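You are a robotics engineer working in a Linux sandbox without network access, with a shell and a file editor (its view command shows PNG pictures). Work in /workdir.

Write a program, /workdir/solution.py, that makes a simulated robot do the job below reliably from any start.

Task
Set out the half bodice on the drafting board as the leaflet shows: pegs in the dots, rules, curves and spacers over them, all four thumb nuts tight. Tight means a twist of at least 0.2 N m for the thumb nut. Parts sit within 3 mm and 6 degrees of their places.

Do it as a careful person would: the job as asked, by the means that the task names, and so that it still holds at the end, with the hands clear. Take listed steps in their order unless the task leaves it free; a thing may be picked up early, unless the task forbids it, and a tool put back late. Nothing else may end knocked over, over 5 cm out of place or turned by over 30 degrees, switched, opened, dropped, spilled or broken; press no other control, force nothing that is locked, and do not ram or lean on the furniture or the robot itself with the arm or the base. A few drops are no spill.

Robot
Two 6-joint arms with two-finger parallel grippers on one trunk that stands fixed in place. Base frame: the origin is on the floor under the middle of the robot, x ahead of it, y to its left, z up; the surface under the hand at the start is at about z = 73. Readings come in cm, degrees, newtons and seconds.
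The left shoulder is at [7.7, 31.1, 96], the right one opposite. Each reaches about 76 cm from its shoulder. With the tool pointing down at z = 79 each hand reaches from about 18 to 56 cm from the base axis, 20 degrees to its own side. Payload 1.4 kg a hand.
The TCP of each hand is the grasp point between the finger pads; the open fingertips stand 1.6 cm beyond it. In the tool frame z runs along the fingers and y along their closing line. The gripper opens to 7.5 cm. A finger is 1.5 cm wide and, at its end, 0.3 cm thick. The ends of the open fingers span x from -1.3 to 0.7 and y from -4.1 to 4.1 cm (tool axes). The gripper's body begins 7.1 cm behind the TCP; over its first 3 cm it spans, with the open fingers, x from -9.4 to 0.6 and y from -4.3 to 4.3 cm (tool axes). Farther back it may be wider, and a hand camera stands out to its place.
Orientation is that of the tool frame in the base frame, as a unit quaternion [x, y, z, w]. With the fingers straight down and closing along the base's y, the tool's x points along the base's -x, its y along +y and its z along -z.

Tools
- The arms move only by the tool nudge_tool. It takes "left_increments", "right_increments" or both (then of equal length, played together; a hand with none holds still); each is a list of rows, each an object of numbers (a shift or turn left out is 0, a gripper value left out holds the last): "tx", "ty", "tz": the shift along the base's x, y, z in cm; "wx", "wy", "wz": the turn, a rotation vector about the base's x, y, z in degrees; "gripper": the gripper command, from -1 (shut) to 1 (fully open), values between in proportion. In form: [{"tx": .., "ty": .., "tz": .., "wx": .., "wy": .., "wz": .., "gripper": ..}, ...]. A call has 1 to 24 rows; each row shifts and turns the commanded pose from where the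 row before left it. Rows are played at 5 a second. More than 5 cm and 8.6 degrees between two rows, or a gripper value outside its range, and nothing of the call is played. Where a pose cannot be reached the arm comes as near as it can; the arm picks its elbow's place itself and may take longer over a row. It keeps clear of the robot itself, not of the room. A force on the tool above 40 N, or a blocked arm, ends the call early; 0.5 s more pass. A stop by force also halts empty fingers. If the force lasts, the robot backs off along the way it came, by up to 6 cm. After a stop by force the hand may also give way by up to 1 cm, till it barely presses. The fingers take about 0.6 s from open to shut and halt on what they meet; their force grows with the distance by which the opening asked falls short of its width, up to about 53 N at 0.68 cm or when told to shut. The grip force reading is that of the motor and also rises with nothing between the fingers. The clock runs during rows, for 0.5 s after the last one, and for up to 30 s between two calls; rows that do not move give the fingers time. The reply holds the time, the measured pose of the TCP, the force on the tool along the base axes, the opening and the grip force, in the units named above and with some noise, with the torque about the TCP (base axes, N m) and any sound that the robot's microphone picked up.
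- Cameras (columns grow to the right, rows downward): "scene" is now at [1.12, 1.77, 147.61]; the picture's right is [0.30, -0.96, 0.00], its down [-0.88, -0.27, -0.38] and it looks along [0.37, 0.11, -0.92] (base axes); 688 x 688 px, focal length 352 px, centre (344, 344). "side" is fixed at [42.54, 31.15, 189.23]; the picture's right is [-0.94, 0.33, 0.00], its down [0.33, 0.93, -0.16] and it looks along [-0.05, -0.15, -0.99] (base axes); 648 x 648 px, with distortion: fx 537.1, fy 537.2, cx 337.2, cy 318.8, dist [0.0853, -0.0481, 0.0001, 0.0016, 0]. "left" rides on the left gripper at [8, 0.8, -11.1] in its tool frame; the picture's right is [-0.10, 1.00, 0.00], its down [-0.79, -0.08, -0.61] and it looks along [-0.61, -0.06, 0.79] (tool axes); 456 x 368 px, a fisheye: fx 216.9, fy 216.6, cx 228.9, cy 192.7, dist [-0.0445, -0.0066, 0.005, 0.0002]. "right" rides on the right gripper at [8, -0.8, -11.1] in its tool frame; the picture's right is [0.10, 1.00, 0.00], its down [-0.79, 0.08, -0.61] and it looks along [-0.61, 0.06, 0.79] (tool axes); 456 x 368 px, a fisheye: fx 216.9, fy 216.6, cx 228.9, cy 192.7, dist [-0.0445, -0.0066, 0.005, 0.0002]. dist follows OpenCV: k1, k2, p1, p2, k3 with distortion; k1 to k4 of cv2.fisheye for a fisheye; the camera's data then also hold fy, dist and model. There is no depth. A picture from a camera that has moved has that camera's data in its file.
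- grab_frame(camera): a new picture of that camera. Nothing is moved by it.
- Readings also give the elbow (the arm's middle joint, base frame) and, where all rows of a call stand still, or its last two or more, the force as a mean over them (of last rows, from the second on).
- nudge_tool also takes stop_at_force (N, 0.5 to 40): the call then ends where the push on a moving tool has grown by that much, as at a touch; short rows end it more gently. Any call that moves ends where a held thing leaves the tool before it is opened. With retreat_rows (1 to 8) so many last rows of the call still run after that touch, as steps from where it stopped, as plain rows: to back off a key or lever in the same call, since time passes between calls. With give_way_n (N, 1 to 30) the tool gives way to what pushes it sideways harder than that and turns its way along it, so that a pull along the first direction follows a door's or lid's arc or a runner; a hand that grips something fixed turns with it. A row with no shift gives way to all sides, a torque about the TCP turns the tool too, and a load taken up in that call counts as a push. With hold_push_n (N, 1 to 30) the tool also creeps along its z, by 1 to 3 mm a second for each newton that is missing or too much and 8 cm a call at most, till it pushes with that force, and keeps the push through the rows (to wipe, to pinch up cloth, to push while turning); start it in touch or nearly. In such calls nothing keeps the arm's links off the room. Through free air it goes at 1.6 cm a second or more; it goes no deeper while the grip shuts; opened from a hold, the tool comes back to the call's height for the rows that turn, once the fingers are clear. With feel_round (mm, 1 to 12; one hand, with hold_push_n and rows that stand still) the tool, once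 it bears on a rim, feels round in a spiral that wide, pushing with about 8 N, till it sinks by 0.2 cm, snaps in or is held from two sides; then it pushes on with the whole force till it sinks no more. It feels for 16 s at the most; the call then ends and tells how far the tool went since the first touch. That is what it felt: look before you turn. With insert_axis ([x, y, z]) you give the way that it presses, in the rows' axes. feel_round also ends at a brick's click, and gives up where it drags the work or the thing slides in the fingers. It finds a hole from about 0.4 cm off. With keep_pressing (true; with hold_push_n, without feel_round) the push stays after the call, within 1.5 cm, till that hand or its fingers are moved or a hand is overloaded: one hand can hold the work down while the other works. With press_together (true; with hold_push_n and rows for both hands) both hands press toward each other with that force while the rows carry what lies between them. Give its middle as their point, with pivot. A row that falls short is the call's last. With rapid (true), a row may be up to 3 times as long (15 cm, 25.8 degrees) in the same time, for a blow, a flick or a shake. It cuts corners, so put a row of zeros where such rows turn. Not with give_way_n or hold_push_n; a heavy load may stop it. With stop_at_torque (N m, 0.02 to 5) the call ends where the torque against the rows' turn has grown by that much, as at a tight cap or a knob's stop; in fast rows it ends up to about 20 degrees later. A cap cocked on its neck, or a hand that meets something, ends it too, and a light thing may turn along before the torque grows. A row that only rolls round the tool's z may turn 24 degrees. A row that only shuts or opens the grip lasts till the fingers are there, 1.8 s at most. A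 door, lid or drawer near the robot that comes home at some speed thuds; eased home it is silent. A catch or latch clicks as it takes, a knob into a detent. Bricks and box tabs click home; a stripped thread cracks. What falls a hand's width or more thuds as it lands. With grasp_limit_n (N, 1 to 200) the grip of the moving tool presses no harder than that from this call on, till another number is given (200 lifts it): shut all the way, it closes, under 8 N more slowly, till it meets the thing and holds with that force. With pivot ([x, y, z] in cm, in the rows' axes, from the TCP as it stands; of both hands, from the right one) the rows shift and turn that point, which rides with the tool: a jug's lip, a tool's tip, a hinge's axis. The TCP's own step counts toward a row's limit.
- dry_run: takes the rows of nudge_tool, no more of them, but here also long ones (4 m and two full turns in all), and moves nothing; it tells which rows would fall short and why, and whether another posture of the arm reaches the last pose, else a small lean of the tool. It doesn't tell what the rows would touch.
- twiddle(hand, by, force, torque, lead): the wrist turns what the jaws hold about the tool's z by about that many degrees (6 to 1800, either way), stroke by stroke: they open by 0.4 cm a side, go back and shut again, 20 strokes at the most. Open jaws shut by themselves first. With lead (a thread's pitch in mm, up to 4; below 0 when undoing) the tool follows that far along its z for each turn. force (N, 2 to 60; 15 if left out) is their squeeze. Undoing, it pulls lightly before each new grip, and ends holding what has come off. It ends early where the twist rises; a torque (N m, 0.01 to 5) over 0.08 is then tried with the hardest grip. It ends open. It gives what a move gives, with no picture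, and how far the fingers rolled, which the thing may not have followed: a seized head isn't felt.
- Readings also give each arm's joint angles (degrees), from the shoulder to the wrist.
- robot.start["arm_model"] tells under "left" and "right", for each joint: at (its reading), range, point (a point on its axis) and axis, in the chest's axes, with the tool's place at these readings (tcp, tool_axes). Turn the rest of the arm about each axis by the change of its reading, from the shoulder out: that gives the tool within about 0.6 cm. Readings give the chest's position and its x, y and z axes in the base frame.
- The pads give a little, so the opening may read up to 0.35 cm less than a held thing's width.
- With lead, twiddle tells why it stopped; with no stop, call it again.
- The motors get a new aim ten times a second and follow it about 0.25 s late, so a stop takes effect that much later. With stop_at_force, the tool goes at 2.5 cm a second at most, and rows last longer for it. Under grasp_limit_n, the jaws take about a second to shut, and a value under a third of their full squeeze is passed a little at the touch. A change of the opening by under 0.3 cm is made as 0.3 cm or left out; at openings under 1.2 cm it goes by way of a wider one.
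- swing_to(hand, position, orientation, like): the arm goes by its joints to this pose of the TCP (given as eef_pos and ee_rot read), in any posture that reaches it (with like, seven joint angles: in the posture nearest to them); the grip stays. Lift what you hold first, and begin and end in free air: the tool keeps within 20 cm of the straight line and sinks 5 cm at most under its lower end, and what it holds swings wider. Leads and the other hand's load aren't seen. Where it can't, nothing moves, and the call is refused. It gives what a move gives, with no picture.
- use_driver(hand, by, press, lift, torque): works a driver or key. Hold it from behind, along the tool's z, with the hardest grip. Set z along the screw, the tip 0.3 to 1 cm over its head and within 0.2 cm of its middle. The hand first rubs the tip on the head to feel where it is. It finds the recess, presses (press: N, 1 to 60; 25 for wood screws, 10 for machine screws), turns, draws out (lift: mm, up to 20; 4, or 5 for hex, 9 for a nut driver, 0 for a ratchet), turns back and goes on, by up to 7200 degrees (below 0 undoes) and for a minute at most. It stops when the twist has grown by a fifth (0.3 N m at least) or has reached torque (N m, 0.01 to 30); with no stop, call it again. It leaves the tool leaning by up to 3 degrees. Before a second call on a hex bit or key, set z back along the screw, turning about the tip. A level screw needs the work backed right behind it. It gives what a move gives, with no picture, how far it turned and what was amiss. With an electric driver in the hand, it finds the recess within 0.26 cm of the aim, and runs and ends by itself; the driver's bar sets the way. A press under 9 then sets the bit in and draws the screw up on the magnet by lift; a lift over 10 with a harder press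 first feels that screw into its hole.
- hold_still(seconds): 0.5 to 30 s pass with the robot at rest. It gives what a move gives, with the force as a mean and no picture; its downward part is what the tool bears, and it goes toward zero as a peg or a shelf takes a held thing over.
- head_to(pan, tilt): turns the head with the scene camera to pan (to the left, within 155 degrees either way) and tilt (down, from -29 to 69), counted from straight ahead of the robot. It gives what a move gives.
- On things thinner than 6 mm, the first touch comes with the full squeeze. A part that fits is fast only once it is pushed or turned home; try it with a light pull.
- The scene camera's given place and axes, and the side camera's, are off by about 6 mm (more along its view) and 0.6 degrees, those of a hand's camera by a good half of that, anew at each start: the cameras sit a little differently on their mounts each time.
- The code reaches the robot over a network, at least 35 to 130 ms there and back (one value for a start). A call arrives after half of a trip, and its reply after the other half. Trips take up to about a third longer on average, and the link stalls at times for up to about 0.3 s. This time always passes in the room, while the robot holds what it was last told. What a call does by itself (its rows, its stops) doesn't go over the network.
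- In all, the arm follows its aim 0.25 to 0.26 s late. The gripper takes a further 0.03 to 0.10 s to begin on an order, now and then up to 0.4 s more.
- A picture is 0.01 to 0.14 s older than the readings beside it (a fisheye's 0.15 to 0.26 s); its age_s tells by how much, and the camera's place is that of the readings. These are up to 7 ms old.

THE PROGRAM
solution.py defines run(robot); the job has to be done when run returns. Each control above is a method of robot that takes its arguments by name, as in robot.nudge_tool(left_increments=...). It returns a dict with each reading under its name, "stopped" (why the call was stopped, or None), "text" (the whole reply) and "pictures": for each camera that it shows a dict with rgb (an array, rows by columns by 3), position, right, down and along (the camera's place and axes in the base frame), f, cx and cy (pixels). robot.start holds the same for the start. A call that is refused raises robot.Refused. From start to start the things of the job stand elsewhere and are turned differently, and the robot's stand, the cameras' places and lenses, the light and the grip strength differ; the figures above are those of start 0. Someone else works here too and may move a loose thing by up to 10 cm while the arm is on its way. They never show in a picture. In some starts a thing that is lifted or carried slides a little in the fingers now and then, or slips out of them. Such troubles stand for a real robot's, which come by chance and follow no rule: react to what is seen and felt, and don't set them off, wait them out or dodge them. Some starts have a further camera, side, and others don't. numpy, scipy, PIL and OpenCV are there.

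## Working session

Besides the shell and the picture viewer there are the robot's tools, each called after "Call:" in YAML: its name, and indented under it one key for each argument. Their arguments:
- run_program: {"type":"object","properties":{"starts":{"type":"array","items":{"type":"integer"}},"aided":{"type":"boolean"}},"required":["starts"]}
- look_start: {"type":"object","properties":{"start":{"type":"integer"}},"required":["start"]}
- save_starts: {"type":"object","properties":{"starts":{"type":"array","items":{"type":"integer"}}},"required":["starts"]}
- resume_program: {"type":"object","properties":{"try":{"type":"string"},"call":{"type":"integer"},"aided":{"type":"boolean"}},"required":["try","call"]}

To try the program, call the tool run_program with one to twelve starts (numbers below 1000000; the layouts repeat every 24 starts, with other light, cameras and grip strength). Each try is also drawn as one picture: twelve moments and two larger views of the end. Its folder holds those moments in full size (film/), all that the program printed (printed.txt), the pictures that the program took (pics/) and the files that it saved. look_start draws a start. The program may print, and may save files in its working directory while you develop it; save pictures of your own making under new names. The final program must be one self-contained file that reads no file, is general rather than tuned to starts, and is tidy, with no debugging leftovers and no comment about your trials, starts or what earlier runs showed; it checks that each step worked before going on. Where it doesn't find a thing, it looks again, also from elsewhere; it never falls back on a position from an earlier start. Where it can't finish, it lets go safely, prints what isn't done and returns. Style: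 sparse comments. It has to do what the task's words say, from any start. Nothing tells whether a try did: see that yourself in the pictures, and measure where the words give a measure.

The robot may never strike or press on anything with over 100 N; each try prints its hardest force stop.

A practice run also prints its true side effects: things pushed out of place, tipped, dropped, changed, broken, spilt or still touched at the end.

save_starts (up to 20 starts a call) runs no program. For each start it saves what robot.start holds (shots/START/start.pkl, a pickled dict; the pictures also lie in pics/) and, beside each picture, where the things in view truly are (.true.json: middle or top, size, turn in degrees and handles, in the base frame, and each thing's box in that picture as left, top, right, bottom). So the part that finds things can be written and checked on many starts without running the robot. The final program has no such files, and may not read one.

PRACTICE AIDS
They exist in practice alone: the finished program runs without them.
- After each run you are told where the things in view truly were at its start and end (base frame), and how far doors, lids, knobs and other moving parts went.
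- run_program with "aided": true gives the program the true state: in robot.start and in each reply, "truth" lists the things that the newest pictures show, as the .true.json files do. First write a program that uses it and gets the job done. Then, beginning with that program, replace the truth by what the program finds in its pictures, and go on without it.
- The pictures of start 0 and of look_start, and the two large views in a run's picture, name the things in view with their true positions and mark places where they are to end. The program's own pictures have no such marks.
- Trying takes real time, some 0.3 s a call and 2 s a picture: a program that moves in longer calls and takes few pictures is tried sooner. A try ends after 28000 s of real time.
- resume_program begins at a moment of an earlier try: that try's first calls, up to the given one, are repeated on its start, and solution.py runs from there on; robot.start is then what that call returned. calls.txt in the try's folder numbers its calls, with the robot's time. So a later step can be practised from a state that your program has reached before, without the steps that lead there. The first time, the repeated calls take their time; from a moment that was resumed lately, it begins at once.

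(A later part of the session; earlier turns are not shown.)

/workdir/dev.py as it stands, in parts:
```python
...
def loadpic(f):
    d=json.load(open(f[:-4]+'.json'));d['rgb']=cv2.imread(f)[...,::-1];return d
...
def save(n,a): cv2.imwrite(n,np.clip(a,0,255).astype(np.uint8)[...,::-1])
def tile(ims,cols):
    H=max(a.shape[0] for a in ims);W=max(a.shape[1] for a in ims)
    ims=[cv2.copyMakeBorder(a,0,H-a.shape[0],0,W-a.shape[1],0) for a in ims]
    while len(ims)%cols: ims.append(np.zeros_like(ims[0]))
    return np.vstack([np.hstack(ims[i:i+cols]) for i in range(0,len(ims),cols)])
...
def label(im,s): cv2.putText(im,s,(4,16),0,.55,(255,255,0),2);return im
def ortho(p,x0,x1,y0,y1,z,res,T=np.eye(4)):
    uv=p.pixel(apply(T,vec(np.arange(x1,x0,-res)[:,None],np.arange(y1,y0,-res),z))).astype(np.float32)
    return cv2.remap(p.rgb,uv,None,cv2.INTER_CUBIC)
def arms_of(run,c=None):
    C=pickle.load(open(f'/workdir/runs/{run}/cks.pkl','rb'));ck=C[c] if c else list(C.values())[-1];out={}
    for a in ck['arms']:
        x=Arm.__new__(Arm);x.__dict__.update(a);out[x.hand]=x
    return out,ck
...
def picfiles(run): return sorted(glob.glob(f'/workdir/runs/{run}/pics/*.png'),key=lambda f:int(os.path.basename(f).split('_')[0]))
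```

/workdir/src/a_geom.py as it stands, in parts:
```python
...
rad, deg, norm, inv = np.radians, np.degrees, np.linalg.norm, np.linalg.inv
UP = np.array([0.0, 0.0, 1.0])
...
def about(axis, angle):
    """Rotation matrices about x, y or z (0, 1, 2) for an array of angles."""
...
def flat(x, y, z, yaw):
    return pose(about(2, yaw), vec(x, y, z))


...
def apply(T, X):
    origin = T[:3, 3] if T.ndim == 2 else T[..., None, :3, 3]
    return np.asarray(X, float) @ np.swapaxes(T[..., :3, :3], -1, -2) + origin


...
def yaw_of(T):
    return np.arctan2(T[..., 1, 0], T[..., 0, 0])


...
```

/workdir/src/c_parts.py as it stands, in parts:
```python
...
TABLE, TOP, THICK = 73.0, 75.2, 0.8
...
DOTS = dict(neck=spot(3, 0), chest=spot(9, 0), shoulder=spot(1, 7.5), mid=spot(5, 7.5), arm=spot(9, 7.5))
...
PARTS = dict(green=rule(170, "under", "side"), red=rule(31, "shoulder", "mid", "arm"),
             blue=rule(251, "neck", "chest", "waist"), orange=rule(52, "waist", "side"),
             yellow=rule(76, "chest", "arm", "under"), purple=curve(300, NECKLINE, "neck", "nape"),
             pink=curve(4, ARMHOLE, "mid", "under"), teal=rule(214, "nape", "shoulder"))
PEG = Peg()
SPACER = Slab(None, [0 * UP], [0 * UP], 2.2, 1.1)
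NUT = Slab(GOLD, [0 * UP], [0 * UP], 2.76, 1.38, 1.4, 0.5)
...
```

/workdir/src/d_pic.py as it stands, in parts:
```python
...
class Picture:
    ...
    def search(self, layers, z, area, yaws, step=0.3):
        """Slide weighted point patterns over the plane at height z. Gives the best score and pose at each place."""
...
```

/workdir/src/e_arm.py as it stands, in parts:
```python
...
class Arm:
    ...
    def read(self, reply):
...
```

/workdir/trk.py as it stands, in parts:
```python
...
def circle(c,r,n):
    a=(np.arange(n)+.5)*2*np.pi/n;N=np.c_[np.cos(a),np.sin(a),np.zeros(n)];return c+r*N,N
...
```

View /workdir/v/a.png

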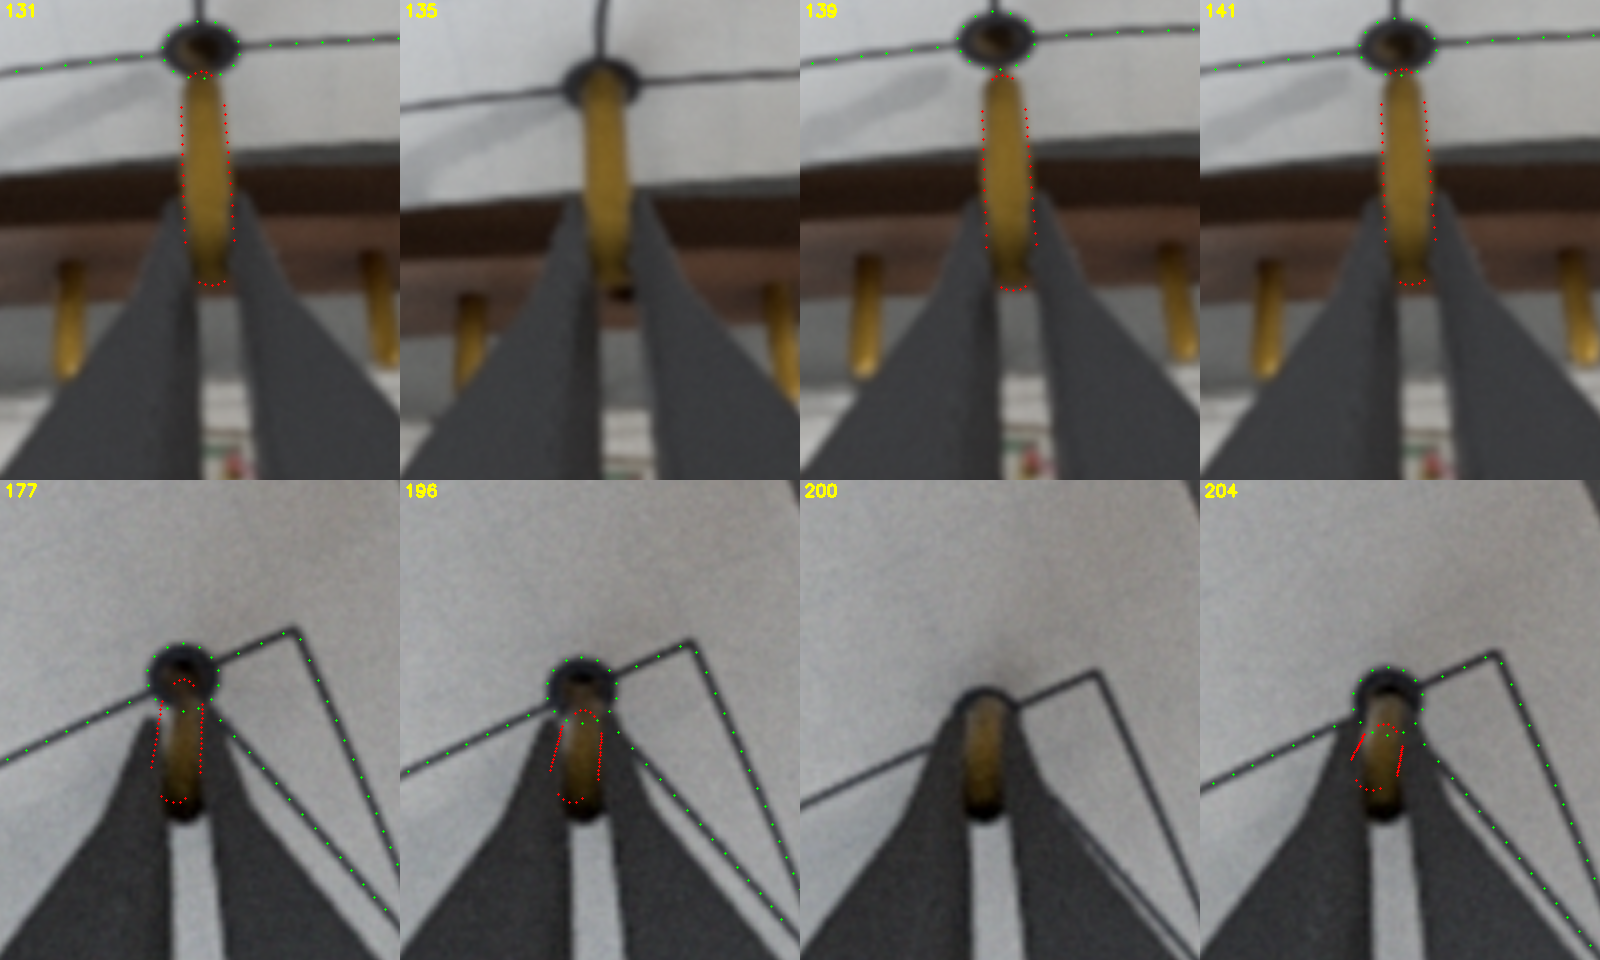

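```bash
cd /workdir; grep -l feel_round exp*.py runs/*/solution.py | tr '\n' ' '; grep -h -B3 -A3 feel_round exp*.py | cut -c1-200 | head -50; for r in $(grep -l feel_round runs/*/solution.py); do d=$(dirname $r); echo $d; cat $d/notes.txt $d/printed.txt 2>/dev/null | grep -i "feel\|felt\|touch\|sank\|sunk" | cut -c1-260 | head -6; done
```

```text
exp10.py runs/014_start0/solution.py         note('trim',arm.trim(goal(0.45),tip,0.05));arm.send=send
        arm.dip(0.7,tip[0]);where('dip')
        arm.hold();where('hold')
        r=robot.nudge_tool(left_increments=[{}]*3,hold_push_n=8,feel_round=4);arm.read(r);note('feel',r['text']);where('felt')
        arm.aim=arm.reading
        arm.look();truth_note('peg')
    except Exception: note('EXC',traceback.format_exc())
runs/014_start0
c132 t317 feel time_s: 317.9
the left tool went since the first touch: [0.02, -0.06, -0.03]
c132 t317 felt [ 3.63  8.65 -1.72] [ 5.38 -1.17  0.04] F [1.9, -1.0, 10.9] q [-24.3   30.91 110.23  14.63  -3.12  -0.01] aim-q [ 0.51  2.13 -5.19  7.36  0.68  0.05]
```

```bash
cd /workdir; python3 - <<'E'
import pickle
T=pickle.load(open('/workdir/runs/031_start6/notes.pkl','rb'))[2]
print(T[131][0]); print(T[131][1])
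E
sec(){ awk "/PLAN the $2/{n++} n==$3 && /PLAN/ && !/PLAN the $2/{exit} n==$3" runs/031_start$1/notes.txt | cut -d' ' -f1,4- | cut -c1-150 | grep -v CHECKP ; }; for a in "12 yellow" "8 green" "10 blue" "3 purple"; do set -- $a; echo "== $a"; sec $1 $2 $([ $2 = purple ] && echo 2 || echo 1) | grep "PLAN\|grip\|dip\|down\|TRUTH" | head -17; done
```

```text
{'name': 'drafting board', 'centre': [37.7, 13.1, 75.9], 'size': [47.0, 30.0, 5.8], 'yaw': -90.0, 'tilt': 0, 'foot_top_z': [73.0, 78.8]}
{'name': 'brass peg', 'centre': [58.2, 33.6, 75.8], 'size': [0.8, 0.8, 4.6], 'yaw': 85.0, 'tilt': 0, 'foot_top_z': [73.5, 78.1]}
== 12 yellow
c541 PLAN the yellow part left True 0.61 tilt 0.00 [ 33.  42. 104.  34.   1.  32.] [-25.  32. 114.  35.   2. -27.]
c549 grip yellow off [-1.48 -0.52 -0.02] width 2.51
c585 dip 0.53 [ 2.87 -1.62  0.97 -0.63  4.18 -2.09] [-1.8, 2.3, 1.3]
c586 down 0.93 [-0.33  0.69] [-0.33  0.05 -0.  ] [5.6, 0.1, 1.3]
c587 down 0.77 [-0.62 -0.06] [-0.45  0.11  0.1 ] [2.5, 0.2, 11.4]
c588 down 0.76 [-0.55 -0.06] [-0.45  0.11  0.09] [3.1, 1.3, 12.5]
c589 TRUTH yellow [([33.0, 15.0, 77.3], -179.0, 4)]
c614 dip 0.23 [ 1.17 -0.49 -1.9   0.32  0.67 -1.06] [-1.2, 1.9, 4.8]
c615 TRUTH yellow [([33.0, 14.9, 78.6], -179.0, 3)]
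c624 dip -0.09 [ 3.33 -0.66  1.23  0.11  4.32 -1.4 ] [-3.6, 2.2, 7.3]
c625 TRUTH yellow [([33.4, 14.8, 79.0], -179.0, 1)]
c637 dip 0.45 [ 0.7  -0.07 -1.76  0.85  1.12 -0.57] [-2.5, 1.6, 1.5]
c638 down 1.06 [-1.23 -0.16] [-0.51  0.34  0.2 ] [5.9, 0.1, 2.6]
c639 down 0.78 [-1.25 -1.  ] [-0.51  0.26  0.17] [3.3, 0.9, 9.8]
c640 down 0.76 [-1.24 -0.97] [-0.53  0.27  0.17] [3.4, 0.8, 12.5]
c641 TRUTH yellow [([33.0, 15.0, 77.3], -179.0, 4)]
c653 dip 0.19 [ 0.65 -0.38 -2.22  0.88  0.43 -0.46] [-1.7, 0.8, 4.1]
== 8 green
c307 PLAN the green part left True 6.28 tilt 0.00 [-58.  67.  53.  59.  -1. -56.] [-62.  35. 110.  37.   5.  19.]
c314 grip green off [-0.03 -0.15  0.45] width 2.52
c323 dip 0.55 [ 0.77 -2.85  0.38 -1.3 ] [-2.8, 4.2, 1.6]
c324 down 1.71 [-0.6  -2.88] [-0.29  0.2   0.13] [2.2, -5.4, 0.0]
c325 down 1.56 [ 0.49 -2.32] [-0.16 -0.01  0.04] [1.4, 0.1, 10.4]
c326 down 1.54 [ 0.45 -1.86] [-0.02  0.    0.01] [0.2, 0.4, 9.6]
c327 TRUTH green [([20.5, 6.3, 77.2], -83.0, 7)]
c338 dip 0.42 [ 1.09 -1.05  0.13 -1.22] [-1.9, 1.7, 1.6]
c339 down 2.34 [ 0.52 -3.52] [0.12 0.31 0.02] [0.7, -7.6, 2.6]
c340 down 2.23 [ 0.81 -3.44] [0.1  0.21 0.01] [-0.7, -3.2, 7.8]
c341 TRUTH green [([20.5, 6.3, 78.0], -83.0, 7)]
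c354 dip 0.28 [ 1.16 -0.62  0.24 -1.41] [-0.2, 1.3, 1.8]
c355 down 2.33 [-0.34 -2.88] [-0.02  0.47 -0.24] [2.5, -6.7, 0.6]
c356 down 2.16 [ 0.05 -2.44] [ 0.19  0.09 -0.28] [0.2, -3.8, 8.2]
c357 down 2.08 [ 0.15 -2.23] [ 0.19  0.09 -0.28] [-0.5, -2.1, 6.9]
c358 TRUTH green [([20.5, 6.3, 77.9], -83.0, 7)]
c386 dip 0.73 [ 1.23 -2.91  0.55 -0.99] [-0.9, 1.8, 1.5]
== 10 blue
c354 PLAN the blue part left True 1.02 tilt 0.00 [15. 46. 97. 37. -1. 16.] [-36.  57.  69.  54.  -0.  59.]
c361 grip blue off [-0.07  0.04 -0.02] width 2.52
c385 dip -0.26 [ 0.2   0.18  0.66 -0.36  0.09 -0.16] [-5.3, 4.8, 3.5]
c386 TRUTH blue [([45.1, 7.4, 78.7], -93.0, 1)]
c396 dip -0.29 [ 0.68  0.62  0.5   0.07 -0.86  0.28] [-3.8, 3.2, 3.2]
c397 TRUTH blue [([45.1, 7.4, 78.7], -94.0, 1)]
c439 dip 0.51 [ 1.5  -1.7   1.62 -2.22  0.66 -1.99] [-2.8, 3.2, 2.3]
c440 down 1.70 [-0.07  1.53] [0.19 0.17 0.06] [5.8, -5.8, -1.5]
c441 down 1.29 [-0.4  1. ] [0.17 0.17 0.09] [-2.4, 2.3, 3.9]
c442 down 1.13 [-0.82  0.41] [0.03 0.27 0.09] [1.2, -2.0, 5.8]
c443 down 1.12 [-0.82  0.41] [0.02 0.27 0.09] [2.0, -1.3, 6.6]
c444 TRUTH blue [([44.9, 7.7, 76.4], -93.0, 3)]
c458 dip -0.32 [ 0.73 -0.23  0.67 -0.35 -0.27  0.19] [-7.4, 6.1, 3.2]
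c459 TRUTH blue [([45.1, 7.4, 78.7], -93.0, 1)]
c484 dip -0.11 [ 0.04  0.73  0.77 -0.23  0.34 -0.29] [-3.6, 2.8, 2.1]
c485 TRUTH blue [([45.0, 7.6, 78.4], -93.0, 0)]
c522 dip -0.31 [ 0.41 -0.53  1.24 -1.04  1.18 -0.77] [-7.3, 6.4, 4.0]
== 3 purple
c758 PLAN the purple part left True 1.27 tilt 0.00 [-51.  46.  90.  45.   1. -13.] [ -8.  37. 105.  40.  -0.  30.]
c768 grip purple off [-1.02  1.15  0.4 ] width 2.34
c778 dip 0.71 [ 2.07  0.31  2.14 -0.28] [-2.8, 1.0, 0.9]
c779 down 1.39 [-0.25 -0.17] [-0.16  0.47  0.12] [6.4, -3.2, 2.9]
c780 down 1.28 [-0.32 -0.42] [-0.07  0.44  0.02] [0.5, -2.4, 8.6]
c781 TRUTH purple [([40.4, 29.4, 77.9], -91.0, 2)]
c790 dip 0.51 [ 1.63  0.3   2.23 -0.06] [-1.8, 0.0, 2.1]
c791 down 1.41 [-0.05  0.86] [-0.    0.35 -0.1 ] [5.6, -3.0, 1.4]
c792 down 1.29 [-0.16  0.02] [-0.16  0.37 -0.1 ] [-0.1, -2.0, 8.3]
c793 TRUTH purple [([40.4, 29.4, 77.9], -91.0, 1)]
c807 dip 0.22 [ 1.37 -0.01  1.02  0.17] [-4.7, 0.5, 4.4]
c808 TRUTH purple [([40.4, 29.4, 78.8], -92.0, 4)]
c828 dip 0.71 [ 2.05 -0.34  0.89  0.44] [-4.8, 0.7, 1.3]
c829 down 1.35 [-0.33  1.  ] [-0.26  0.45 -0.01] [5.7, -2.2, 2.5]
c830 down 1.18 [-0.4   0.65] [-0.41  0.47 -0.02] [-1.7, -0.9, 9.1]
c831 down 1.11 [-0.35  1.02] [-0.27  0.45 -0.02] [0.3, -2.3, 9.0]
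c832 TRUTH purple [([40.4, 29.4, 77.7], -91.0, 4)]
```

```bash
cd /workdir; cat > an30.py <<'E'
from dev import *
import re
SH={**{n:s for n,(s,_) in PARTS.items()},'peg':PEG,'nut':NUT,'spacer':SPACER}
def centre(shape):
    if shape.round: return UP*shape.height/2
    return None
def true_board(TR,ck):
    L=[t for v in TR.values() for t in v];b=[t for t in L if 'board' in t['name']][0]
    B=flat(*b['centre'][:2],TOP,rad(b['yaw']))
    P={tuple(t['centre'][:2]) for t in L if 'peg' in t['name'] and abs(t['centre'][2]-76)<.05}
    D=np.array(list(DOTS.values()));A=[np.zeros(3)]*2;Q=[b['centre'][:2]]*2
    for d in D:
        c=[p for p in P if norm(apply(B,d)[:2]-p)<.5]
        if c: A.append(d);Q.append(np.mean(c,0))
    x=least_squares(lambda x:np.r_[(apply(flat(x[0],x[1],TOP,x[2]),A)[:,:2]-Q).ravel(),(x[2]-rad(b['yaw']))*3],[*b['centre'][:2],rad(b['yaw'])]).x
    return flat(x[0],x[1],TOP,x[2])
def load(run):
    G,N,TR=pickle.load(open(f'runs/{run}/notes.pkl','rb'));arms,ck=arms_of(run)
    return G,N,TR,arms,ck,true_board(TR,ck)
def box_centre(shape):
    if shape.round: return UP*shape.height/2
    if np.ptp(shape.headings)<.01: return (shape.holes[0]+shape.holes[-1])/2+UP*.4
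    return (shape.outline.min(0)+shape.outline.max(0))/2+UP*.4
if __name__=='__main__':
  for st in sys.argv[2:]:
    run=f'{sys.argv[1]}_start{st}';G,N,TR,arms,ck,B=load(run)
    lines=open(f'runs/{run}/notes.txt').read().split('\n')
    H={n[1]:n for n in N if n[0]=='held'};Bs={n[1]:n for n in N if n[0]=='board'}
    cur=None;out=[]
    def flush():
        if cur and cur['e']:
            e=np.array(cur['e'][1:] or cur['e'])*10;print(st,'%-7s'%cur['name'],cur['hand'][0],'t%2d'%cur['tilt'],'gz %4.1f'%cur['gz'],'err',e.mean(0).round(1),'sd',e.std(0).round(1),len(e),'dips',cur['d'][:8])
    for l in lines:
        m=re.search(r'PLAN .* (left|right) (True|False) (\S+) tilt (\S+)',l)
        if m: flush();cur=dict(hand=m[1],tilt=float(m[4]),e=[],d=[],gz=0)
        m=re.search(r'grip \w+ off \[(.*)\]',l)
        if m: cur['gz']=float(m[1].split()[2])
        m=re.search(r' dip (\S+)',l)
        if m: cur['d'].append(float(m[1]))
        m=re.search(r' held #(\d+) (\w+)',l)
        if m and not cur['d']:
            n=int(m[1]);cur['name']=m[2];T=H[n][5];b=Bs[n][5];a=arms[cur['hand']];tool=H[n][2]@inv(a.mount)
            if b is None: continue
            est=apply(B@inv(b)@T,box_centre(SH[m[2]]))
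            c=[np.array(t['centre']) for t in TR[n] if m[2] in t['name'] and norm(np.array(t['centre'])-est)<1.5]
            if c: cur['e'].append((est-c[0])@about(2,yaw_of(tool)))
    flush()
E
python3 an30.py 031 1 2 3 4 5 6 7 8 9 10 11 12 > v/e30.txt; grep "peg" v/e30.txt | cut -c1-130
```

```text
1 peg     l t 0 gz  0.1 err [ 0.2 -0.5 -1. ] sd [0. 0. 0.] 1 dips [0.96]
1 peg     l t20 gz  0.5 err [-0.4 -0.3 -0.4] sd [0.4 0.3 0.1] 4 dips [0.88]
1 peg     l t10 gz  1.3 err [ 2.1  1.  -0.9] sd [1.4 0.3 0.3] 6 dips [0.1, 0.07, 0.11, 0.13, 0.24, 0.16, 0.2, 0.11]
1 peg     l t28 gz -1.0 err [-0.2 -0.3 -0.4] sd [0.6 0.3 0.1] 4 dips [0.5]
1 peg     l t35 gz  1.0 err [-1.1 -0.1 -0.8] sd [0.5 0.3 0.4] 6 dips [0.14, 0.58]
2 peg     l t10 gz  6.8 err [-3.5  0.6 -4.4] sd [0.1 0.4 0.1] 2 dips [0.6, 0.53, 0.6, 0.49, 0.53, 0.42, 0.53, 0.4]
2 peg     l t 0 gz  0.2 err [ 1.2 -0.3  1. ] sd [0.2 0.4 0.4] 3 dips [0.5]
2 peg     l t 0 gz  1.8 err [ 0.9 -0.5  1.4] sd [0. 0. 0.] 1 dips [1.05]
2 peg     l t 0 gz -6.8 err [-0.1  0.6 -0.4] sd [0. 0. 0.] 1 dips []
2 peg     l t 0 gz -0.4 err [ 0.8 -0.1  0.8] sd [0.2 0.2 0.3] 2 dips [0.04, 0.61]
2 peg     l t 0 gz  4.9 err [-0.2 -0.3 -1.2] sd [0. 0. 0.] 1 dips []
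2 peg     l t 0 gz -0.9 err [ 1.4 -0.2  1.4] sd [0.  0.3 0.2] 4 dips [0.05, 0.02, 0.59]
2 peg     l t10 gz -11.1 err [-0.1  0.5  0.8] sd [0.1 0.2 0.5] 2 dips [0.49]
3 peg     l t10 gz -1.0 err [ 0.3 -0.4  0.6] sd [0.  0.4 0.1] 2 dips [0.87]
3 peg     l t10 gz -0.7 err [-0.5 -0.2 -0.6] sd [0.3 0.2 0. ] 2 dips [0.94]
3 peg     l t 0 gz  1.4 err [ 0.  -1.1  0.2] sd [0.  0.1 0.1] 2 dips [0.64]
3 peg     l t 0 gz -0.5 err [ 0.1 -0.7 -0.4] sd [0.  0.5 0.1] 2 dips [0.58]
3 peg     l t10 gz -1.9 err [ 0.1 -0.5  0.1] sd [0.2 0.3 0.1] 2 dips [0.6]
4 peg     l t 0 gz  2.5 err [-0.3 -0.2 -0.6] sd [0.4 0.2 0.1] 2 dips [0.61]
4 peg     l t20 gz  3.6 err [-0.5 -0.6 -0.1] sd [0.1 0.  0. ] 2 dips [0.59]
4 peg     l t 0 gz  3.6 err [-0.7 -0.9 -1.2] sd [0.2 0.2 0.2] 2 dips [0.65]
4 peg     l t 0 gz  0.6 err [-0.3 -0.4 -0.8] sd [0.  0.1 0.1] 2 dips [0.49]
4 peg     l t 0 gz  1.9 err [-0.3  0.1 -0.1] sd [0.2 0.3 0.3] 2 dips [0.41]
5 peg     l t 0 gz  2.7 err [-0.5  0.1  0.3] sd [0.1 0.4 0.1] 3 dips [0.83]
5 peg     l t 0 gz  0.3 err [ 0.  -0.5  0.3] sd [0.3 0.2 0.5] 5 dips [0.54]
5 peg     l t 0 gz  2.1 err [ 0.3 -0.2  0.4] sd [0.3 0.5 0.3] 2 dips [0.57]
5 peg     l t 0 gz  1.8 err [ 0.4 -0.4  0.7] sd [0.5 0.3 0.3] 3 dips [0.64]
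5 peg     l t 0 gz -3.6 err [0.3 0.  0.4] sd [0.3 0.1 0. ] 2 dips [0.61]
6 peg     l t20 gz  3.8 err [-1.3  0.1 -0.7] sd [0.1 0.3 0.3] 2 dips [0.15, 0.16, 0.14, 0.2, 0.14, 0.81]
6 peg     l t20 gz  0.7 err [-1.3 -0.2 -0.7] sd [0.3 0.2 0.2] 2 dips [0.19, 0.19, 0.15, 0.7]
6 peg     l t20 gz -1.4 err [ 0.4 -0.4 -0.5] sd [0. 0. 0.] 1 dips [0.59]
6 peg     l t20 gz  0.6 err [-1.  -0.4 -0.7] sd [0.8 0.4 0.2] 6 dips [0.08, 0.12, 0.12, 0.47]
6 peg     l t20 gz  1.3 err [ 0.9 -0.1  0.1] sd [0.5 0.2 0.3] 2 dips [0.44]
7 peg     l t 0 gz  1.9 err [-0.2  0.1 -1.2] sd [0.2 0.4 0.2] 3 dips [0.7]
7 peg     l t 0 gz -1.0 err [-0.1 -0.9 -0.9] sd [0. 0. 0.] 1 dips [0.48]
7 peg     l t 0 gz  1.6 err [-0.8  0.6 -1.4] sd [0. 0. 0.] 1 dips [0.19, 0.19, 0.2, 0.51]
7 peg     l t 0 gz  1.9 err [ 0.6  0.1 -2.6] sd [0. 0. 0.] 1 dips [0.26, 0.26, 0.24, 0.27, 0.26, 0.24, 0.21, 0.57]
7 peg     l t 0 gz -0.8 err [-0.8 -0.6 -1.1] sd [0.1 0.2 0.1] 2 dips [0.74]
8 peg     l t 0 gz  0.4 err [-0.5  0.4 -0.3] sd [0.1 0.  0.1] 2 dips [1.04]
8 peg     l t 0 gz  0.4 err [-0.3 -0.2 -0.7] sd [0.1 0.3 0.2] 3 dips [0.79]
8 peg     l t 0 gz -0.1 err [ 0.1 -0.1  0.3] sd [0.2 0.2 0.2] 3 dips [0.63]
8 peg     l t 0 gz  1.1 err [-0.1  0.5  0.3] sd [0.2 0.3 0.2] 3 dips [0.59]
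8 peg     l t 0 gz -0.9 err [-0.1 -0.2 -0. ] sd [0.3 0.1 0.3] 3 dips [0.66]
9 peg     l t 0 gz  1.7 err [-0.6 -0.1 -1.5] sd [0.  0.  0.2] 2 dips [1.0]
10 peg     l t 0 gz  0.6 err [ 0.8 -0.1  1.7] sd [0. 0. 0.] 1 dips [-0.04, 0.8]
10 peg     l t10 gz  1.5 err [ 0.8 -0.1  1.2] sd [0.5 0.2 0.2] 3 dips [0.76]
10 peg     l t 0 gz -0.3 err [ 0.3 -1.   1.3] sd [0.7 0.2 0.2] 2 dips [0.65]
10 peg     l t 0 gz  2.3 err [ 2.1 -0.4  1.2] sd [0.  0.2 0.4] 2 dips [-0.03, 0.59]
10 peg     l t 0 gz  0.8 err [ 1.6 -0.5  1.3] sd [0.6 0.  0.4] 3 dips [0.61]
11 peg     l t10 gz  0.8 err [ 0.2 -0.5  0.2] sd [0. 0. 0.] 1 dips [0.84]
11 peg     l t10 gz  0.8 err [ 0.8 -0.5  0.3] sd [0.1 0.4 0.1] 2 dips [0.73]
11 peg     l t10 gz  2.3 err [ 0.3 -0.3  0.4] sd [0.1 0.1 0.3] 3 dips [0.46]
11 peg     l t10 gz -1.1 err [-0.8 -0.2 -0.4] sd [0.3 0.  0. ] 2 dips [0.53]
11 peg     l t 0 gz  1.3 err [ 0.7 -0.1  0.9] sd [0.4 0.3 0.4] 2 dips [0.46]
12 peg     l t10 gz -0.1 err [ 0.3 -0.1 -0.4] sd [0. 0. 0.] 1 dips [0.61]
12 peg     l t10 gz  1.1 err [-0.3  0.5  0.1] sd [0.2 0.1 0. ] 2 dips [0.65]
12 peg     l t 0 gz  0.6 err [ 0.2 -0.8 -0. ] sd [0.4 0.2 0.2] 5 dips [0.58]
12 peg     l t 0 gz  1.2 err [ 0.4 -0.3 -0.2] sd [0.4 0.3 0.2] 3 dips [0.6]
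12 peg     l t 0 gz -3.1 err [ 0.6  0.  -0.2] sd [0.2 0.1 0.1] 2 dips [0.52]
```

```bash
cd /workdir; grep -v "peg" v/e30.txt | sort -k2,2 -s | cut -c1-125
```

```text
2 blue    l t 0 gz -1.2 err [ 0.5 -0.3  1.5] sd [0.1 0.4 0.2] 2 dips [0.82]
3 blue    l t 0 gz  0.9 err [ 0.3 -1.   1.3] sd [0. 0. 0.] 1 dips [0.43, 1.12]
4 blue    l t10 gz  1.4 err [ 0.3 -0.2 -0.6] sd [0.3 0.1 0.5] 2 dips [0.84]
5 blue    l t 0 gz  0.7 err [ 0.3 -0.1  0.4] sd [0.2 0.2 0.1] 2 dips [1.09, 1.01, 0.57, 0.51, 0.27]
6 blue    l t10 gz  1.7 err [-0.9  0.2  2.7] sd [0.2 0.4 0.3] 3 dips [0.72]
7 blue    l t10 gz  0.3 err [ 0.4 -0.5  0.8] sd [0. 0. 0.] 1 dips [0.84]
8 blue    l t 0 gz  0.3 err [0.6 0.  0.9] sd [0.4 0.1 0.4] 3 dips [0.54, 0.42, 0.55, 0.56, 0.63]
10 blue    l t 0 gz -0.0 err [ 1.7 -0.2  2.9] sd [0.2 0.2 0.1] 4 dips [-0.26, -0.29, 0.51, -0.32, -0.11, -0.31, 0.73, -0.32]
10 blue    l t 0 gz  0.7 err [ 0.4  0.3 -0.3] sd [0. 0. 0.] 1 dips [0.91]
11 blue    l t 0 gz  0.1 err [ 0.6 -0.2  1.7] sd [0.2 0.1 0.2] 2 dips [0.78]
12 blue    l t 0 gz  0.2 err [ 0.6  0.2 -0.1] sd [0. 0. 0.] 1 dips [0.57]
2 green   r t 0 gz  1.2 err [0.3 0.2 0.5] sd [0.3 0.1 0.2] 2 dips [0.84, 0.79, 0.65, 0.42, 0.56, 0.44, 0.1, 0.02]
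2 green   r t 0 gz  1.2 err [0.5 0.3 0.2] sd [0.1 0.1 0.3] 4 dips [0.98]
3 green   r t10 gz  0.4 err [-0.2  0.8  0.2] sd [0.5 0.2 0. ] 2 dips [0.46]
4 green   r t 0 gz -0.2 err [-0.4  0.4  0.9] sd [0.6 0.2 0.2] 6 dips [0.45]
5 green   l t 0 gz  0.0 err [-0.2 -0.1  0.2] sd [0. 0. 0.] 1 dips [0.46, 0.47]
6 green   r t 0 gz  0.2 err [-0.3  0.3  0.3] sd [0.5 0.7 0.2] 6 dips [0.55]
7 green   l t 0 gz  1.4 err [-0.9 -0.6 -0.3] sd [0.2 0.3 0.1] 3 dips [0.56, 0.7, 0.48, 0.56, 0.51]
8 green   l t 0 gz  0.5 err [-0.1 -0.8  0.6] sd [0. 0. 0.] 1 dips [0.55, 0.42, 0.28, 0.73, 0.46, 0.43, 0.42, -0.04]
8 green   l t 0 gz  0.2 err [ 0.7 -0.4  0.3] sd [0.3 0.5 0.3] 3 dips [0.42]
10 green   l t 0 gz  0.7 err [0.4 0.2 0.1] sd [0.2 0.2 0.2] 3 dips [0.66]
11 green   r t 0 gz  0.1 err [-0.3  0.4  0.1] sd [0.2 0.  0. ] 2 dips [0.89, 0.42, 0.42, 0.78, 0.82, 0.62, 0.44, 0.43]
11 green   l t 0 gz  1.0 err [-0.1 -0.2 -0.3] sd [0.2 0.2 0.2] 4 dips [0.44, 0.8]
12 green   l t 0 gz  0.4 err [0.1 0.5 0.2] sd [0.4 0.4 0.2] 3 dips [0.56, 0.75, 0.42, 0.75, 0.47]
2 orange  l t 0 gz  0.3 err [ 1.1 -0.1  1.2] sd [1.5 0.4 0.3] 6 dips [-0.09, -0.1, 0.49]
3 orange  l t 0 gz  1.1 err [-0.1 -0.3 -0.1] sd [0.5 0.4 0.3] 3 dips [0.59, 0.9]
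7 orange  l t48 gz  2.0 err [-1.3  0.  -0.3] sd [0. 0. 0.] 1 dips []
7 orange  l t 0 gz  1.4 err [-1.1  0.2  0.4] sd [0. 0. 0.] 1 dips [0.41]
11 orange  l t10 gz  0.5 err [-0.5 -0.  -0. ] sd [0.3 0.3 0. ] 2 dips [0.41]
12 orange  l t 0 gz  0.5 err [-0.  -0.   0.3] sd [0.7 0.4 0.3] 3 dips [0.49]
2 pink    r t20 gz  2.5 err [-2.2 -0.3 -1.6] sd [0. 0. 0.] 1 dips [0.15, 0.26, 0.47, 1.25]
3 pink    r t10 gz  1.5 err [-0.4  0.  -0.8] sd [0.2 0.3 0.1] 2 dips [0.41, 0.98, 1.25]
7 pink    r t28 gz -0.1 err [0.4 0.5 0. ] sd [0.1 0.4 0. ] 2 dips [0.88]
11 pink    r t20 gz  0.8 err [-1.   0.2 -0.9] sd [0.4 0.2 0.3] 7 dips [0.31, 1.29, 0.26, 0.51]
2 purple  l t28 gz  0.6 err [-1.1 -1.6 -0.2] sd [0.2 0.6 0.2] 5 dips [0.65]
3 purple  r t20 gz  1.3 err [-0.   0.2 -0.6] sd [0. 0. 0.] 1 dips []
3 purple  l t 0 gz  0.4 err [-0.4 -1.  -0.1] sd [0. 0. 0.] 1 dips [0.71, 0.51, 0.22, 0.71, 0.45, 0.4, 0.0, 0.23]
3 purple  l t 0 gz  0.7 err [-0.9 -0.6 -0.7] sd [0.  0.2 0.2] 2 dips [0.46, 0.6, 0.19, 0.12, 0.43, 0.27, -0.02, 0.61]
3 purple  l t 0 gz  0.6 err [-0.7 -0.9 -0.5] sd [0.2 0.1 0.4] 2 dips [0.69, 0.51, 0.22, 0.68, 0.48, 0.67, -0.05, 0.82]
3 purple  l t 0 gz  0.7 err [-0.5 -0.9 -0.3] sd [0.4 0.1 0.1] 2 dips [0.58, 0.43, 0.41, 0.65, 0.24, 0.35, 0.36, 0.22]
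3 purple  l t 0 gz  0.5 err [-0.6 -0.9 -0.6] sd [0.4 0.2 0. ] 2 dips [0.61, 0.46, 0.58, 0.7, 0.21, 0.38, 0.19, 0.15]
3 purple  l t 0 gz  0.8 err [-0.6 -0.5 -0.9] sd [0.4 0.1 0.2] 3 dips [0.45, 0.71, 0.62, 0.44, 0.41, 0.63, 0.08, 0.66]
7 purple  r t10 gz  0.7 err [-0.3 -0.6 -0.8] sd [0. 0. 0.] 1 dips []
7 purple  l t 0 gz  0.7 err [-0.6 -0.4 -0.3] sd [0.1 0.2 0.1] 3 dips [0.48]
11 purple  l t10 gz  0.6 err [-0.3 -0.6 -0.4] sd [0.  0.5 0.1] 2 dips [0.41]
2 red     l t 0 gz -0.8 err [ 1.8 -0.1  1.1] sd [1.4 0.5 0.3] 4 dips [0.63]
3 red     l t 0 gz  0.9 err [-0.2 -0.4 -0.3] sd [0.1 0.2 0.1] 2 dips [0.58]
4 red     l t 0 gz  1.9 err [-0.6  0.2 -1. ] sd [0.3 0.3 0.3] 4 dips [0.51]
5 red     l t 0 gz  1.3 err [-0.4  0.6 -0.4] sd [0.4 0.2 0.1] 3 dips [0.53]
6 red     l t 0 gz  2.6 err [-0.2 -0.1  2. ] sd [0.  0.1 0. ] 2 dips [0.54]
7 red     l t 0 gz  2.2 err [-0.  -0.3 -0.1] sd [0.1 0.3 0.4] 2 dips [0.67]
8 red     l t 0 gz  0.8 err [-0.3  0.3 -0.4] sd [0.2 0.2 0. ] 2 dips [0.58]
10 red     l t 0 gz  0.9 err [ 0.1 -0.1 -0.2] sd [0.3 0.5 0. ] 2 dips [0.42]
11 red     l t 0 gz  0.3 err [0.1 0.3 0.6] sd [0. 0. 0.] 1 dips [0.45]
12 red     l t 0 gz  0.5 err [0.  0.1 0.1] sd [0.2 0.1 0.2] 2 dips [0.65]
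2 spacer  l t 0 gz -1.1 err [ 1.1 -0.4  2.1] sd [0.1 0.2 0.2] 2 dips [-0.11, -0.07, -0.06, -0.18, -0.15, -0.15, 0.4]
2 spacer  l t 0 gz -1.1 err [1.4 0.3 2. ] sd [0.1 0.1 0. ] 2 dips [-0.01, -0.05, -0.04, -0.11, -0.05, -0.03, -0.02, -0.1]
2 spacer  l t 0 gz -0.2 err [ 1.2 -0.7  1. ] sd [0.5 0.3 0.2] 3 dips [0.53]
2 spacer  l t28 gz -0.9 err [3.9 1.2 2.2] sd [0. 0. 0.] 1 dips [-0.05, -0.07, 0.49]
3 spacer  l t10 gz  0.8 err [0.2 0.4 0.2] sd [0. 0. 0.] 1 dips [0.59, 0.58, 0.57, 0.61]
3 spacer  r t20 gz  0.0 err [0.6 0.4 0.4] sd [0.3 0.1 0.3] 3 dips [0.86]
4 spacer  l t35 gz  0.4 err [0.4 0.3 0.4] sd [0.5 0.  0.1] 2 dips [0.42]
5 spacer  l t20 gz -0.6 err [ 1.  -0.7  0.9] sd [0.2 0.5 0.1] 2 dips [-0.04, -0.05, 0.67]
6 spacer  l t20 gz  1.3 err [-0.1 -0.4 -0.1] sd [0.1 0.4 0.3] 2 dips [0.44]
7 spacer  l t 0 gz  1.5 err [-0.3 -0.2 -1.1] sd [0. 0. 0.] 1 dips [0.42]
7 spacer  l t20 gz  1.8 err [-1.2  0.  -0.4] sd [0. 0. 0.] 1 dips [0.18, 0.59]
8 spacer  l t20 gz  1.7 err [-0.8 -0.2 -0.8] sd [0. 0. 0.] 1 dips [0.54]
10 spacer  l t28 gz -0.7 err [2.4 0.1 0.7] sd [0.3 0.1 0.3] 2 dips [-0.08, -0.11, -0.06, -0.1, 0.57]
11 spacer  l t20 gz  0.8 err [0.2 0.  0.1] sd [0.  0.4 0. ] 2 dips [0.45]
12 spacer  l t20 gz  0.1 err [-0.2 -0.   0.6] sd [0.3 0.2 0.1] 2 dips [0.78]
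12 spacer  l t20 gz -0.0 err [0.3 0.5 0.8] sd [0.1 0.2 0.1] 2 dips [0.41]
2 teal    r t20 gz  2.6 err [-2.1  0.6 -1.9] sd [0. 0. 0.] 1 dips []
2 teal    l t 0 gz -0.5 err [ 0.1 -0.3  0.3] sd [0. 0. 0.] 1 dips [0.78]
3 teal    r t 0 gz  0.7 err [-0.2 -0.2  0.5] sd [0. 0. 0.] 1 dips []
3 teal    l t 0 gz  0.3 err [ 0.1 -0.4 -0.5] sd [0.1 0.1 0.1] 2 dips [0.6]
7 teal    r t 0 gz  0.0 err [-0.3 -0.1  0. ] sd [0. 0. 0.] 1 dips []
7 teal    l t 0 gz  0.8 err [-0.1 -0.1 -0.7] sd [0. 0. 0.] 1 dips [0.49, 0.44]
11 teal    r t10 gz  1.1 err [-0.8 -0.3 -0.7] sd [0. 0. 0.] 1 dips []
11 teal    l t 0 gz  0.7 err [-0.4 -0.3  0.1] sd [0.6 0.4 0.1] 5 dips [0.53]
2 yellow  l t 0 gz -0.8 err [-0.6 -1.   1.2] sd [0.3 0.5 0.4] 3 dips [0.46, -0.03, 0.39, 0.68, 0.07, 0.6, 0.4, 0.54]
2 yellow  l t 0 gz -0.8 err [-0.   0.1  1.7] sd [0.6 0.5 0.2] 5 dips [0.82, -0.09, 0.38, -0.1, -0.13, 0.88, 0.3]
3 yellow  l t 0 gz  0.7 err [-0.9 -0.3  0.4] sd [0.4 0.3 0.1] 5 dips [0.42, 0.31, -0.0, 0.66, 0.52, 0.39]
7 yellow  l t 0 gz  1.1 err [-0.4 -0.2  0.2] sd [0.2 0.  0.1] 2 dips [0.61, 0.81, 0.57, 0.48, 0.58, 0.63, 0.49, 0.46]
7 yellow  l t 0 gz  0.6 err [-0.8 -0.1  0.6] sd [0. 0. 0.] 1 dips [0.4, 0.33, 0.26]
11 yellow  l t 0 gz  0.2 err [-1.2  0.   1. ] sd [0. 0. 0.] 1 dips [0.7, 0.44, 0.25, 0.44, 0.45, 0.49, 0.47, 0.8]
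11 yellow  l t 0 gz  0.1 err [ 1.  -0.2  0.8] sd [0.2 0.1 0.5] 2 dips [-0.11, 0.45, -0.14, -0.09, -0.1, 0.48, 0.4]
12 yellow  l t 0 gz -0.0 err [-0.4 -0.3  0. ] sd [0.4 0.  0.1] 3 dips [0.53, 0.23, -0.09, 0.45, 0.19, 0.45, 0.21, 0.13]
12 yellow  l t 0 gz  0.2 err [-0.8  0.1 -0.2] sd [0.1 0.6 0.1] 2 dips [0.58, 0.47, 0.54, 0.54, 0.28, 0.49, 0.24, 0.02]
```

```bash
cd /workdir; for s in 2 3 7 11 12 10 6; do echo "== $s"; awk '/ down /{d=$5} / confirm /{printf "%s left %s | ", $6, d; $1=$2=$3=$4=$5=$6=""; print}' runs/031_start$s/notes.txt | grep -v "^peg" | sed 's/  */ /g' | cut -c1-100; done; grep -h " confirm .* peg" runs/031_start{1,2,3,7,9}/notes.txt | cut -d' ' -f6- | cut -c1-70
```

```text
== 2
green left 0.05 | 0.87 134 True [ 0.44 0.87 -0.26] [-0.02 -0.7 0.04]
red left -0.07 | 0.87 134 True [ 0.33 -0.89 -0.16] [ 0.02 0.17 -0.29]
blue left 0.08 | 0.92 183 True [ 0.74 0.31 -0.04] [-0.08 -0.04 -0.13]
spacer left 0.09 | 0.52 16 True [-0.52 -0.03 -0.55] [ 0.01 -0.05 0. ]
spacer left -0.11 | 0.72 34 True [ 0.75 -0.95 -0.09] [ 0.03 -0.01 -0. ]
spacer left 0.01 | 0.77 36 True [ 2.46 0.78 -0.55] [-0.02 0.39 -0. ]
orange left -0.02 | 0.93 163 True [-0.01 1.85 -0.79] [-0.1 0.16 -0.06]
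yellow left -0.05 | 0.92 181 True [-0.32 1.03 0.14] [-0.14 -0.11 -0.18]
purple left -0.02 | 0.39 44 True [ 0.64 0.9 -0.6 ] [0.02 0.62 0.66]
pink left -0.14 | 0.74 81 True [-1.31 0.79 -0.23] [-0.27 -0.1 0.25]
teal left 0.26 | 0.81 90 True [1.06 0.14 2.3 ] [1.66 0.39 0.21]
nut left 0.26 | 0.91 50 False [-0.45 0.64 2.67] [-0.06 -0.02 -0. ]
nut left 0.02 | 0.89 49 False [1.22 0.91 3.09] [ 0.04 0.03 -0. ]
nut left 0.06 | 0.84 46 True [-1.39 -0.46 3.19] [ 0.04 0.28 -0. ]
== 3
green left 0.13 | 0.87 79 True [ 1.12 -0.44 0.19] [ 0.07 -0.17 -0.05]
red left 0.04 | 0.91 139 True [-0.37 -0.24 -0.22] [-0.03 0.04 -0.49]
blue left 0.04 | 0.87 175 True [-0.52 0.21 -0.4 ] [-0.06 -0.08 0.02]
spacer left -0.07 | 0.55 17 True [-0.1 -0.01 -0.73] [-0.03 -0.04 0. ]
spacer left -0.07 | 0.72 34 True [ 1.33 0.42 -1.31] [-0.08 0.08 0. ]
spacer left -0.03 | 0.81 38 True [-1.72 -0.17 -0.65] [ 0.07 -0.17 0. ]
orange left -0.04 | 0.95 167 True [ 0.63 1.15 -0.76] [-0.39 0.13 0.05]
yellow left -0.05 | 0.95 160 True [-0.21 0.87 0.3 ] [-0.2 -0.08 0.01]
purple left 0.23 | 0.75 77 True [ 0.78 1.7 -2. ] [0.65 0.19 0.16]
pink left -0.12 | 0.81 94 True [-1.21 0.33 -1.05] [0.18 0.2 0.05]
teal left 0.04 | 0.89 99 True [-0.54 -0.34 -2.55] [0.24 0.13 0.07]
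nut left 0.04 | 0.93 51 False [-0.73 0.34 2.78] [-0.05 -0.07 0. ]
nut left 0.04 | 0.85 47 False [-1.9 -0.03 3.57] [-0.06 0.09 0. ]
== 7
green left 0.03 | 0.88 136 True [ 0.69 -0.5 -0.3 ] [-0.02 -0.01 -0.04]
red left -0.01 | 0.96 171 True [ 0.27 -1. 0.23] [-0.19 0.44 -0.17]
blue left 0.03 | 0.89 171 True [-0.33 0.35 2.01] [-0.1 0.56 0.07]
spacer left -0.09 | 0.52 16 True [-0.26 0.37 -0.4 ] [-0.01 -0.02 0. ]
spacer left -0.11 | 0.85 40 True [ 0.49 -0.01 -0.65] [-0.08 0. 0. ]
spacer left -0.13 | 0.91 43 True [ 0.88 1. -1.69] [-0.03 0.14 -0. ]
orange left -0.02 | 0.96 168 True [ 0.66 1.4 -0.84] [-0.11 0.13 0.03]
yellow left -0.11 | 0.93 170 True [-0.3 -0.58 -0.04] [ 0.47 0.13 -0.1 ]
purple left 0.20 | 0.86 86 True [ 0.66 0.53 -0.99] [ 0.93 -0.16 -0.14]
pink left -0.00 | 0.81 94 True [-0.42 1.14 -0.52] [-0.16 0.1 -0.54]
teal left -0.00 | 0.90 100 True [-0.77 -0.67 -2.12] [ 0.26 0.06 -0.06]
nut left -0.00 | 0.91 50 False [-0.69 -0.78 3.53] [-0.17 0.15 -0. ]
== 11
green left -0.06 | 0.73 113 True [ 0.8 1.03 -0.69] [-0.07 -0.44 -0.11]
red left -0.12 | 0.95 144 True [-0.41 -0.85 -0.64] [ 0.11 0.1 -0.03]
blue left 0.13 | 0.91 181 True [-0.62 0.33 0.07] [-0.12 0.05 -0.03]
spacer left 0.01 | 0.77 23 True [ 0.14 -0.09 -0.87] [ 0.05 0.1 -0. ]
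spacer left -0.04 | 0.81 38 False [-0.28 2.52 -0.58] [-0.08 0.04 -0. ]
spacer left 0.09 | 0.83 39 True [-2.46 0.66 -0.79] [-0.16 -0.87 -0. ]
orange left -0.03 | 0.94 156 True [-0.56 0.08 -0.14] [ 0.02 -0.15 0.1 ]
yellow left -0.06 | 0.96 182 True [-0.29 1.08 0.54] [-0.11 -0.13 0. ]
purple left -0.10 | 0.84 76 True [ 1.17 0.22 -1.39] [ 0.93 0.42 -0.22]
pink left 0.24 | 0.84 89 True [-0.9 -0.62 -0.46] [0.05 0.04 0.82]
teal left 0.01 | 0.86 96 True [-0.01 -0.18 -1.44] [-0.02 0.02 0.29]
nut left 0.01 | 0.82 45 False [-1.77 0.67 3.98] [-0.35 0.1 -0. ]
nut left 0.01 | 0.89 49 False [-1.9 -0.92 3.41] [ 0.16 -0.05 -0. ]
nut left 0.01 | 0.85 47 True [-1.66 -0.41 2.93] [0.02 0.05 0. ]
== 12
green left 0.01 | 0.86 132 True [0.83 0.26 0.63] [-0.17 0.37 -0.35]
red left 0.00 | 0.93 148 True [-0.5 -1.2 0.82] [-0.1 0.63 -0.17]
blue left 0.02 | 0.91 183 True [-1.07 0.01 0.91] [-0.11 0.44 -0.37]
spacer left -0.07 | 0.63 19 True [ 0.06 -0.19 -0.68] [ 0. -0.07 0. ]
spacer left -0.05 | 0.79 37 True [-0.72 0.1 0.16] [-0.18 0.03 0. ]
spacer left -0.03 | 0.77 36 True [-1.63 1.95 -0.82] [-0.06 -0.47 0. ]
orange left -0.01 | 0.96 168 True [-0.13 1.09 -0.16] [-0.24 -0.1 -0.02]
== 10
green left -0.03 | 0.80 78 True [-0.16 -0.29 -0.31] [-0.08 0.51 -0.29]
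red left -0.08 | 0.90 147 True [-0.48 -1.08 0.11] [-0.06 0.56 -0.01]
blue left -0.04 | 0.92 186 True [ 0.19 -0.61 1.17] [-0.04 0.62 -0.14]
spacer left 0.05 | 0.52 16 True [-0.2 0.07 -0.64] [-0.01 -0.03 -0. ]
spacer left -0.03 | 0.77 36 True [ 1.81 0.44 -0.78] [ 0.07 0.24 -0. ]
== 6
green left 0.00 | 0.81 125 True [ 0.02 -0.01 0.16] [ 0.12 -0.53 0.04]
red left 0.10 | 0.91 163 True [-0.3 -0.3 -0.47] [ 0.01 0.05 -0.35]
blue left 0.14 | 0.89 171 True [-0.46 0.51 0.93] [-0.08 0.53 -0.13]
spacer left -0.10 | 0.67 20 True [ 0.66 0.44 -1.02] [-0.14 -0.02 0. ]
spacer left 0.19 | 0.77 36 False [ 0.41 1.56 -0.83] [-0.2 0.01 -0. ]
peg 0.96 24 True [-0.1  -0.26 -0.63] [-0.01 -0.24 -0.  ]
peg 0.96 24 True [ 0.21  0.22 -0.43] [-0.06 -0.06 -0.  ]
peg 0.88 22 True [ 0.02 -0.2  -0.61] [-0.18 -0.18  0.  ]
peg 0.92 23 True [ 0.49 -0.03 -0.69] [-0.05 -0.02  0.  ]
peg 0.92 23 True [ 0.5  -0.49  0.02] [ 0.04 -0.14 -0.  ]
peg 0.92 23 True [-0.06 -0.32 -0.39] [-0.03 -0.22 -0.  ]
peg 0.96 24 True [-0.15 -0.46 -0.18] [ 0.05 -0.02  0.  ]
peg 0.92 23 True [ 0.05 -0.16 -0.3 ] [-0.01 -0.13 -0.  ]
peg 0.88 22 True [0.25 0.1  0.05] [ 0.05  0.2  -0.  ]
peg 0.96 24 True [ 0.13  0.05 -0.61] [0.03 0.01 0.  ]
peg 0.92 23 True [-0.37 -0.24 -0.64] [ 0.06 -0.06  0.  ]
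peg 0.92 23 True [ 0.03 -0.63  0.09] [ 0.06 -0.07 -0.  ]
peg 0.92 23 True [-0.2  -0.69 -0.26] [-0.05 -0.29 -0.  ]
peg 0.92 23 True [-0.23 -0.4  -0.54] [-0.   -0.08 -0.  ]
peg 0.88 22 True [ 0.22 -0.36 -0.25] [ 0.07  0.18 -0.  ]
peg 0.92 23 True [ 0.12 -0.62 -0.41] [-0.12 -0.52 -0.  ]
peg 0.88 22 True [-0.05 -0.02 -0.36] [-0.02  0.18  0.  ]
peg 0.88 22 True [-0.2  -0.36  0.  ] [ 0.   -0.17 -0.  ]
peg 0.72 18 True [ 0.1  -0.15 -0.5 ] [ 0.03 -0.06  0.  ]
peg 0.80 20 True [-0.18 -0.59 -0.41] [ 0.1  -0.02  0.  ]
```

```bash
cd /workdir; cat > an31.py <<'E'
from vn import *
ims=[]
for st in sys.argv[2:]:
    run=f'{sys.argv[1]}_start{st}';arms,ck=arms_of(run);F=[f for f in picfiles(run) if 'scene' in f]
    p=Picture(loadpic(F[1]));p.place=p.place@ck['job']['scene_error']
    im=ortho(p,44,76,-38,72,TABLE+.5,.14);im*=235/np.percentile(im,97)
    C=pickle.load(open(f'runs/{run}/cks.pkl','rb'));c=list(C.values())[1]
    for t in c['things']:
        if t['name'] in('nut','spacer') and t['pose'] is not None:
            x,y=t['pose'][:2,3];cv2.circle(im,(int((72-y)/.14),int((76-x)/.14)),16,(255,0,0) if t['name']=='nut' else (0,255,255),1)
    ims.append(label(im,st))
save('v/a.png',tile(ims,2))
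E
python3 an31.py 031 2 3 4 5 6 8 10 11
```

```text
(no output)
```

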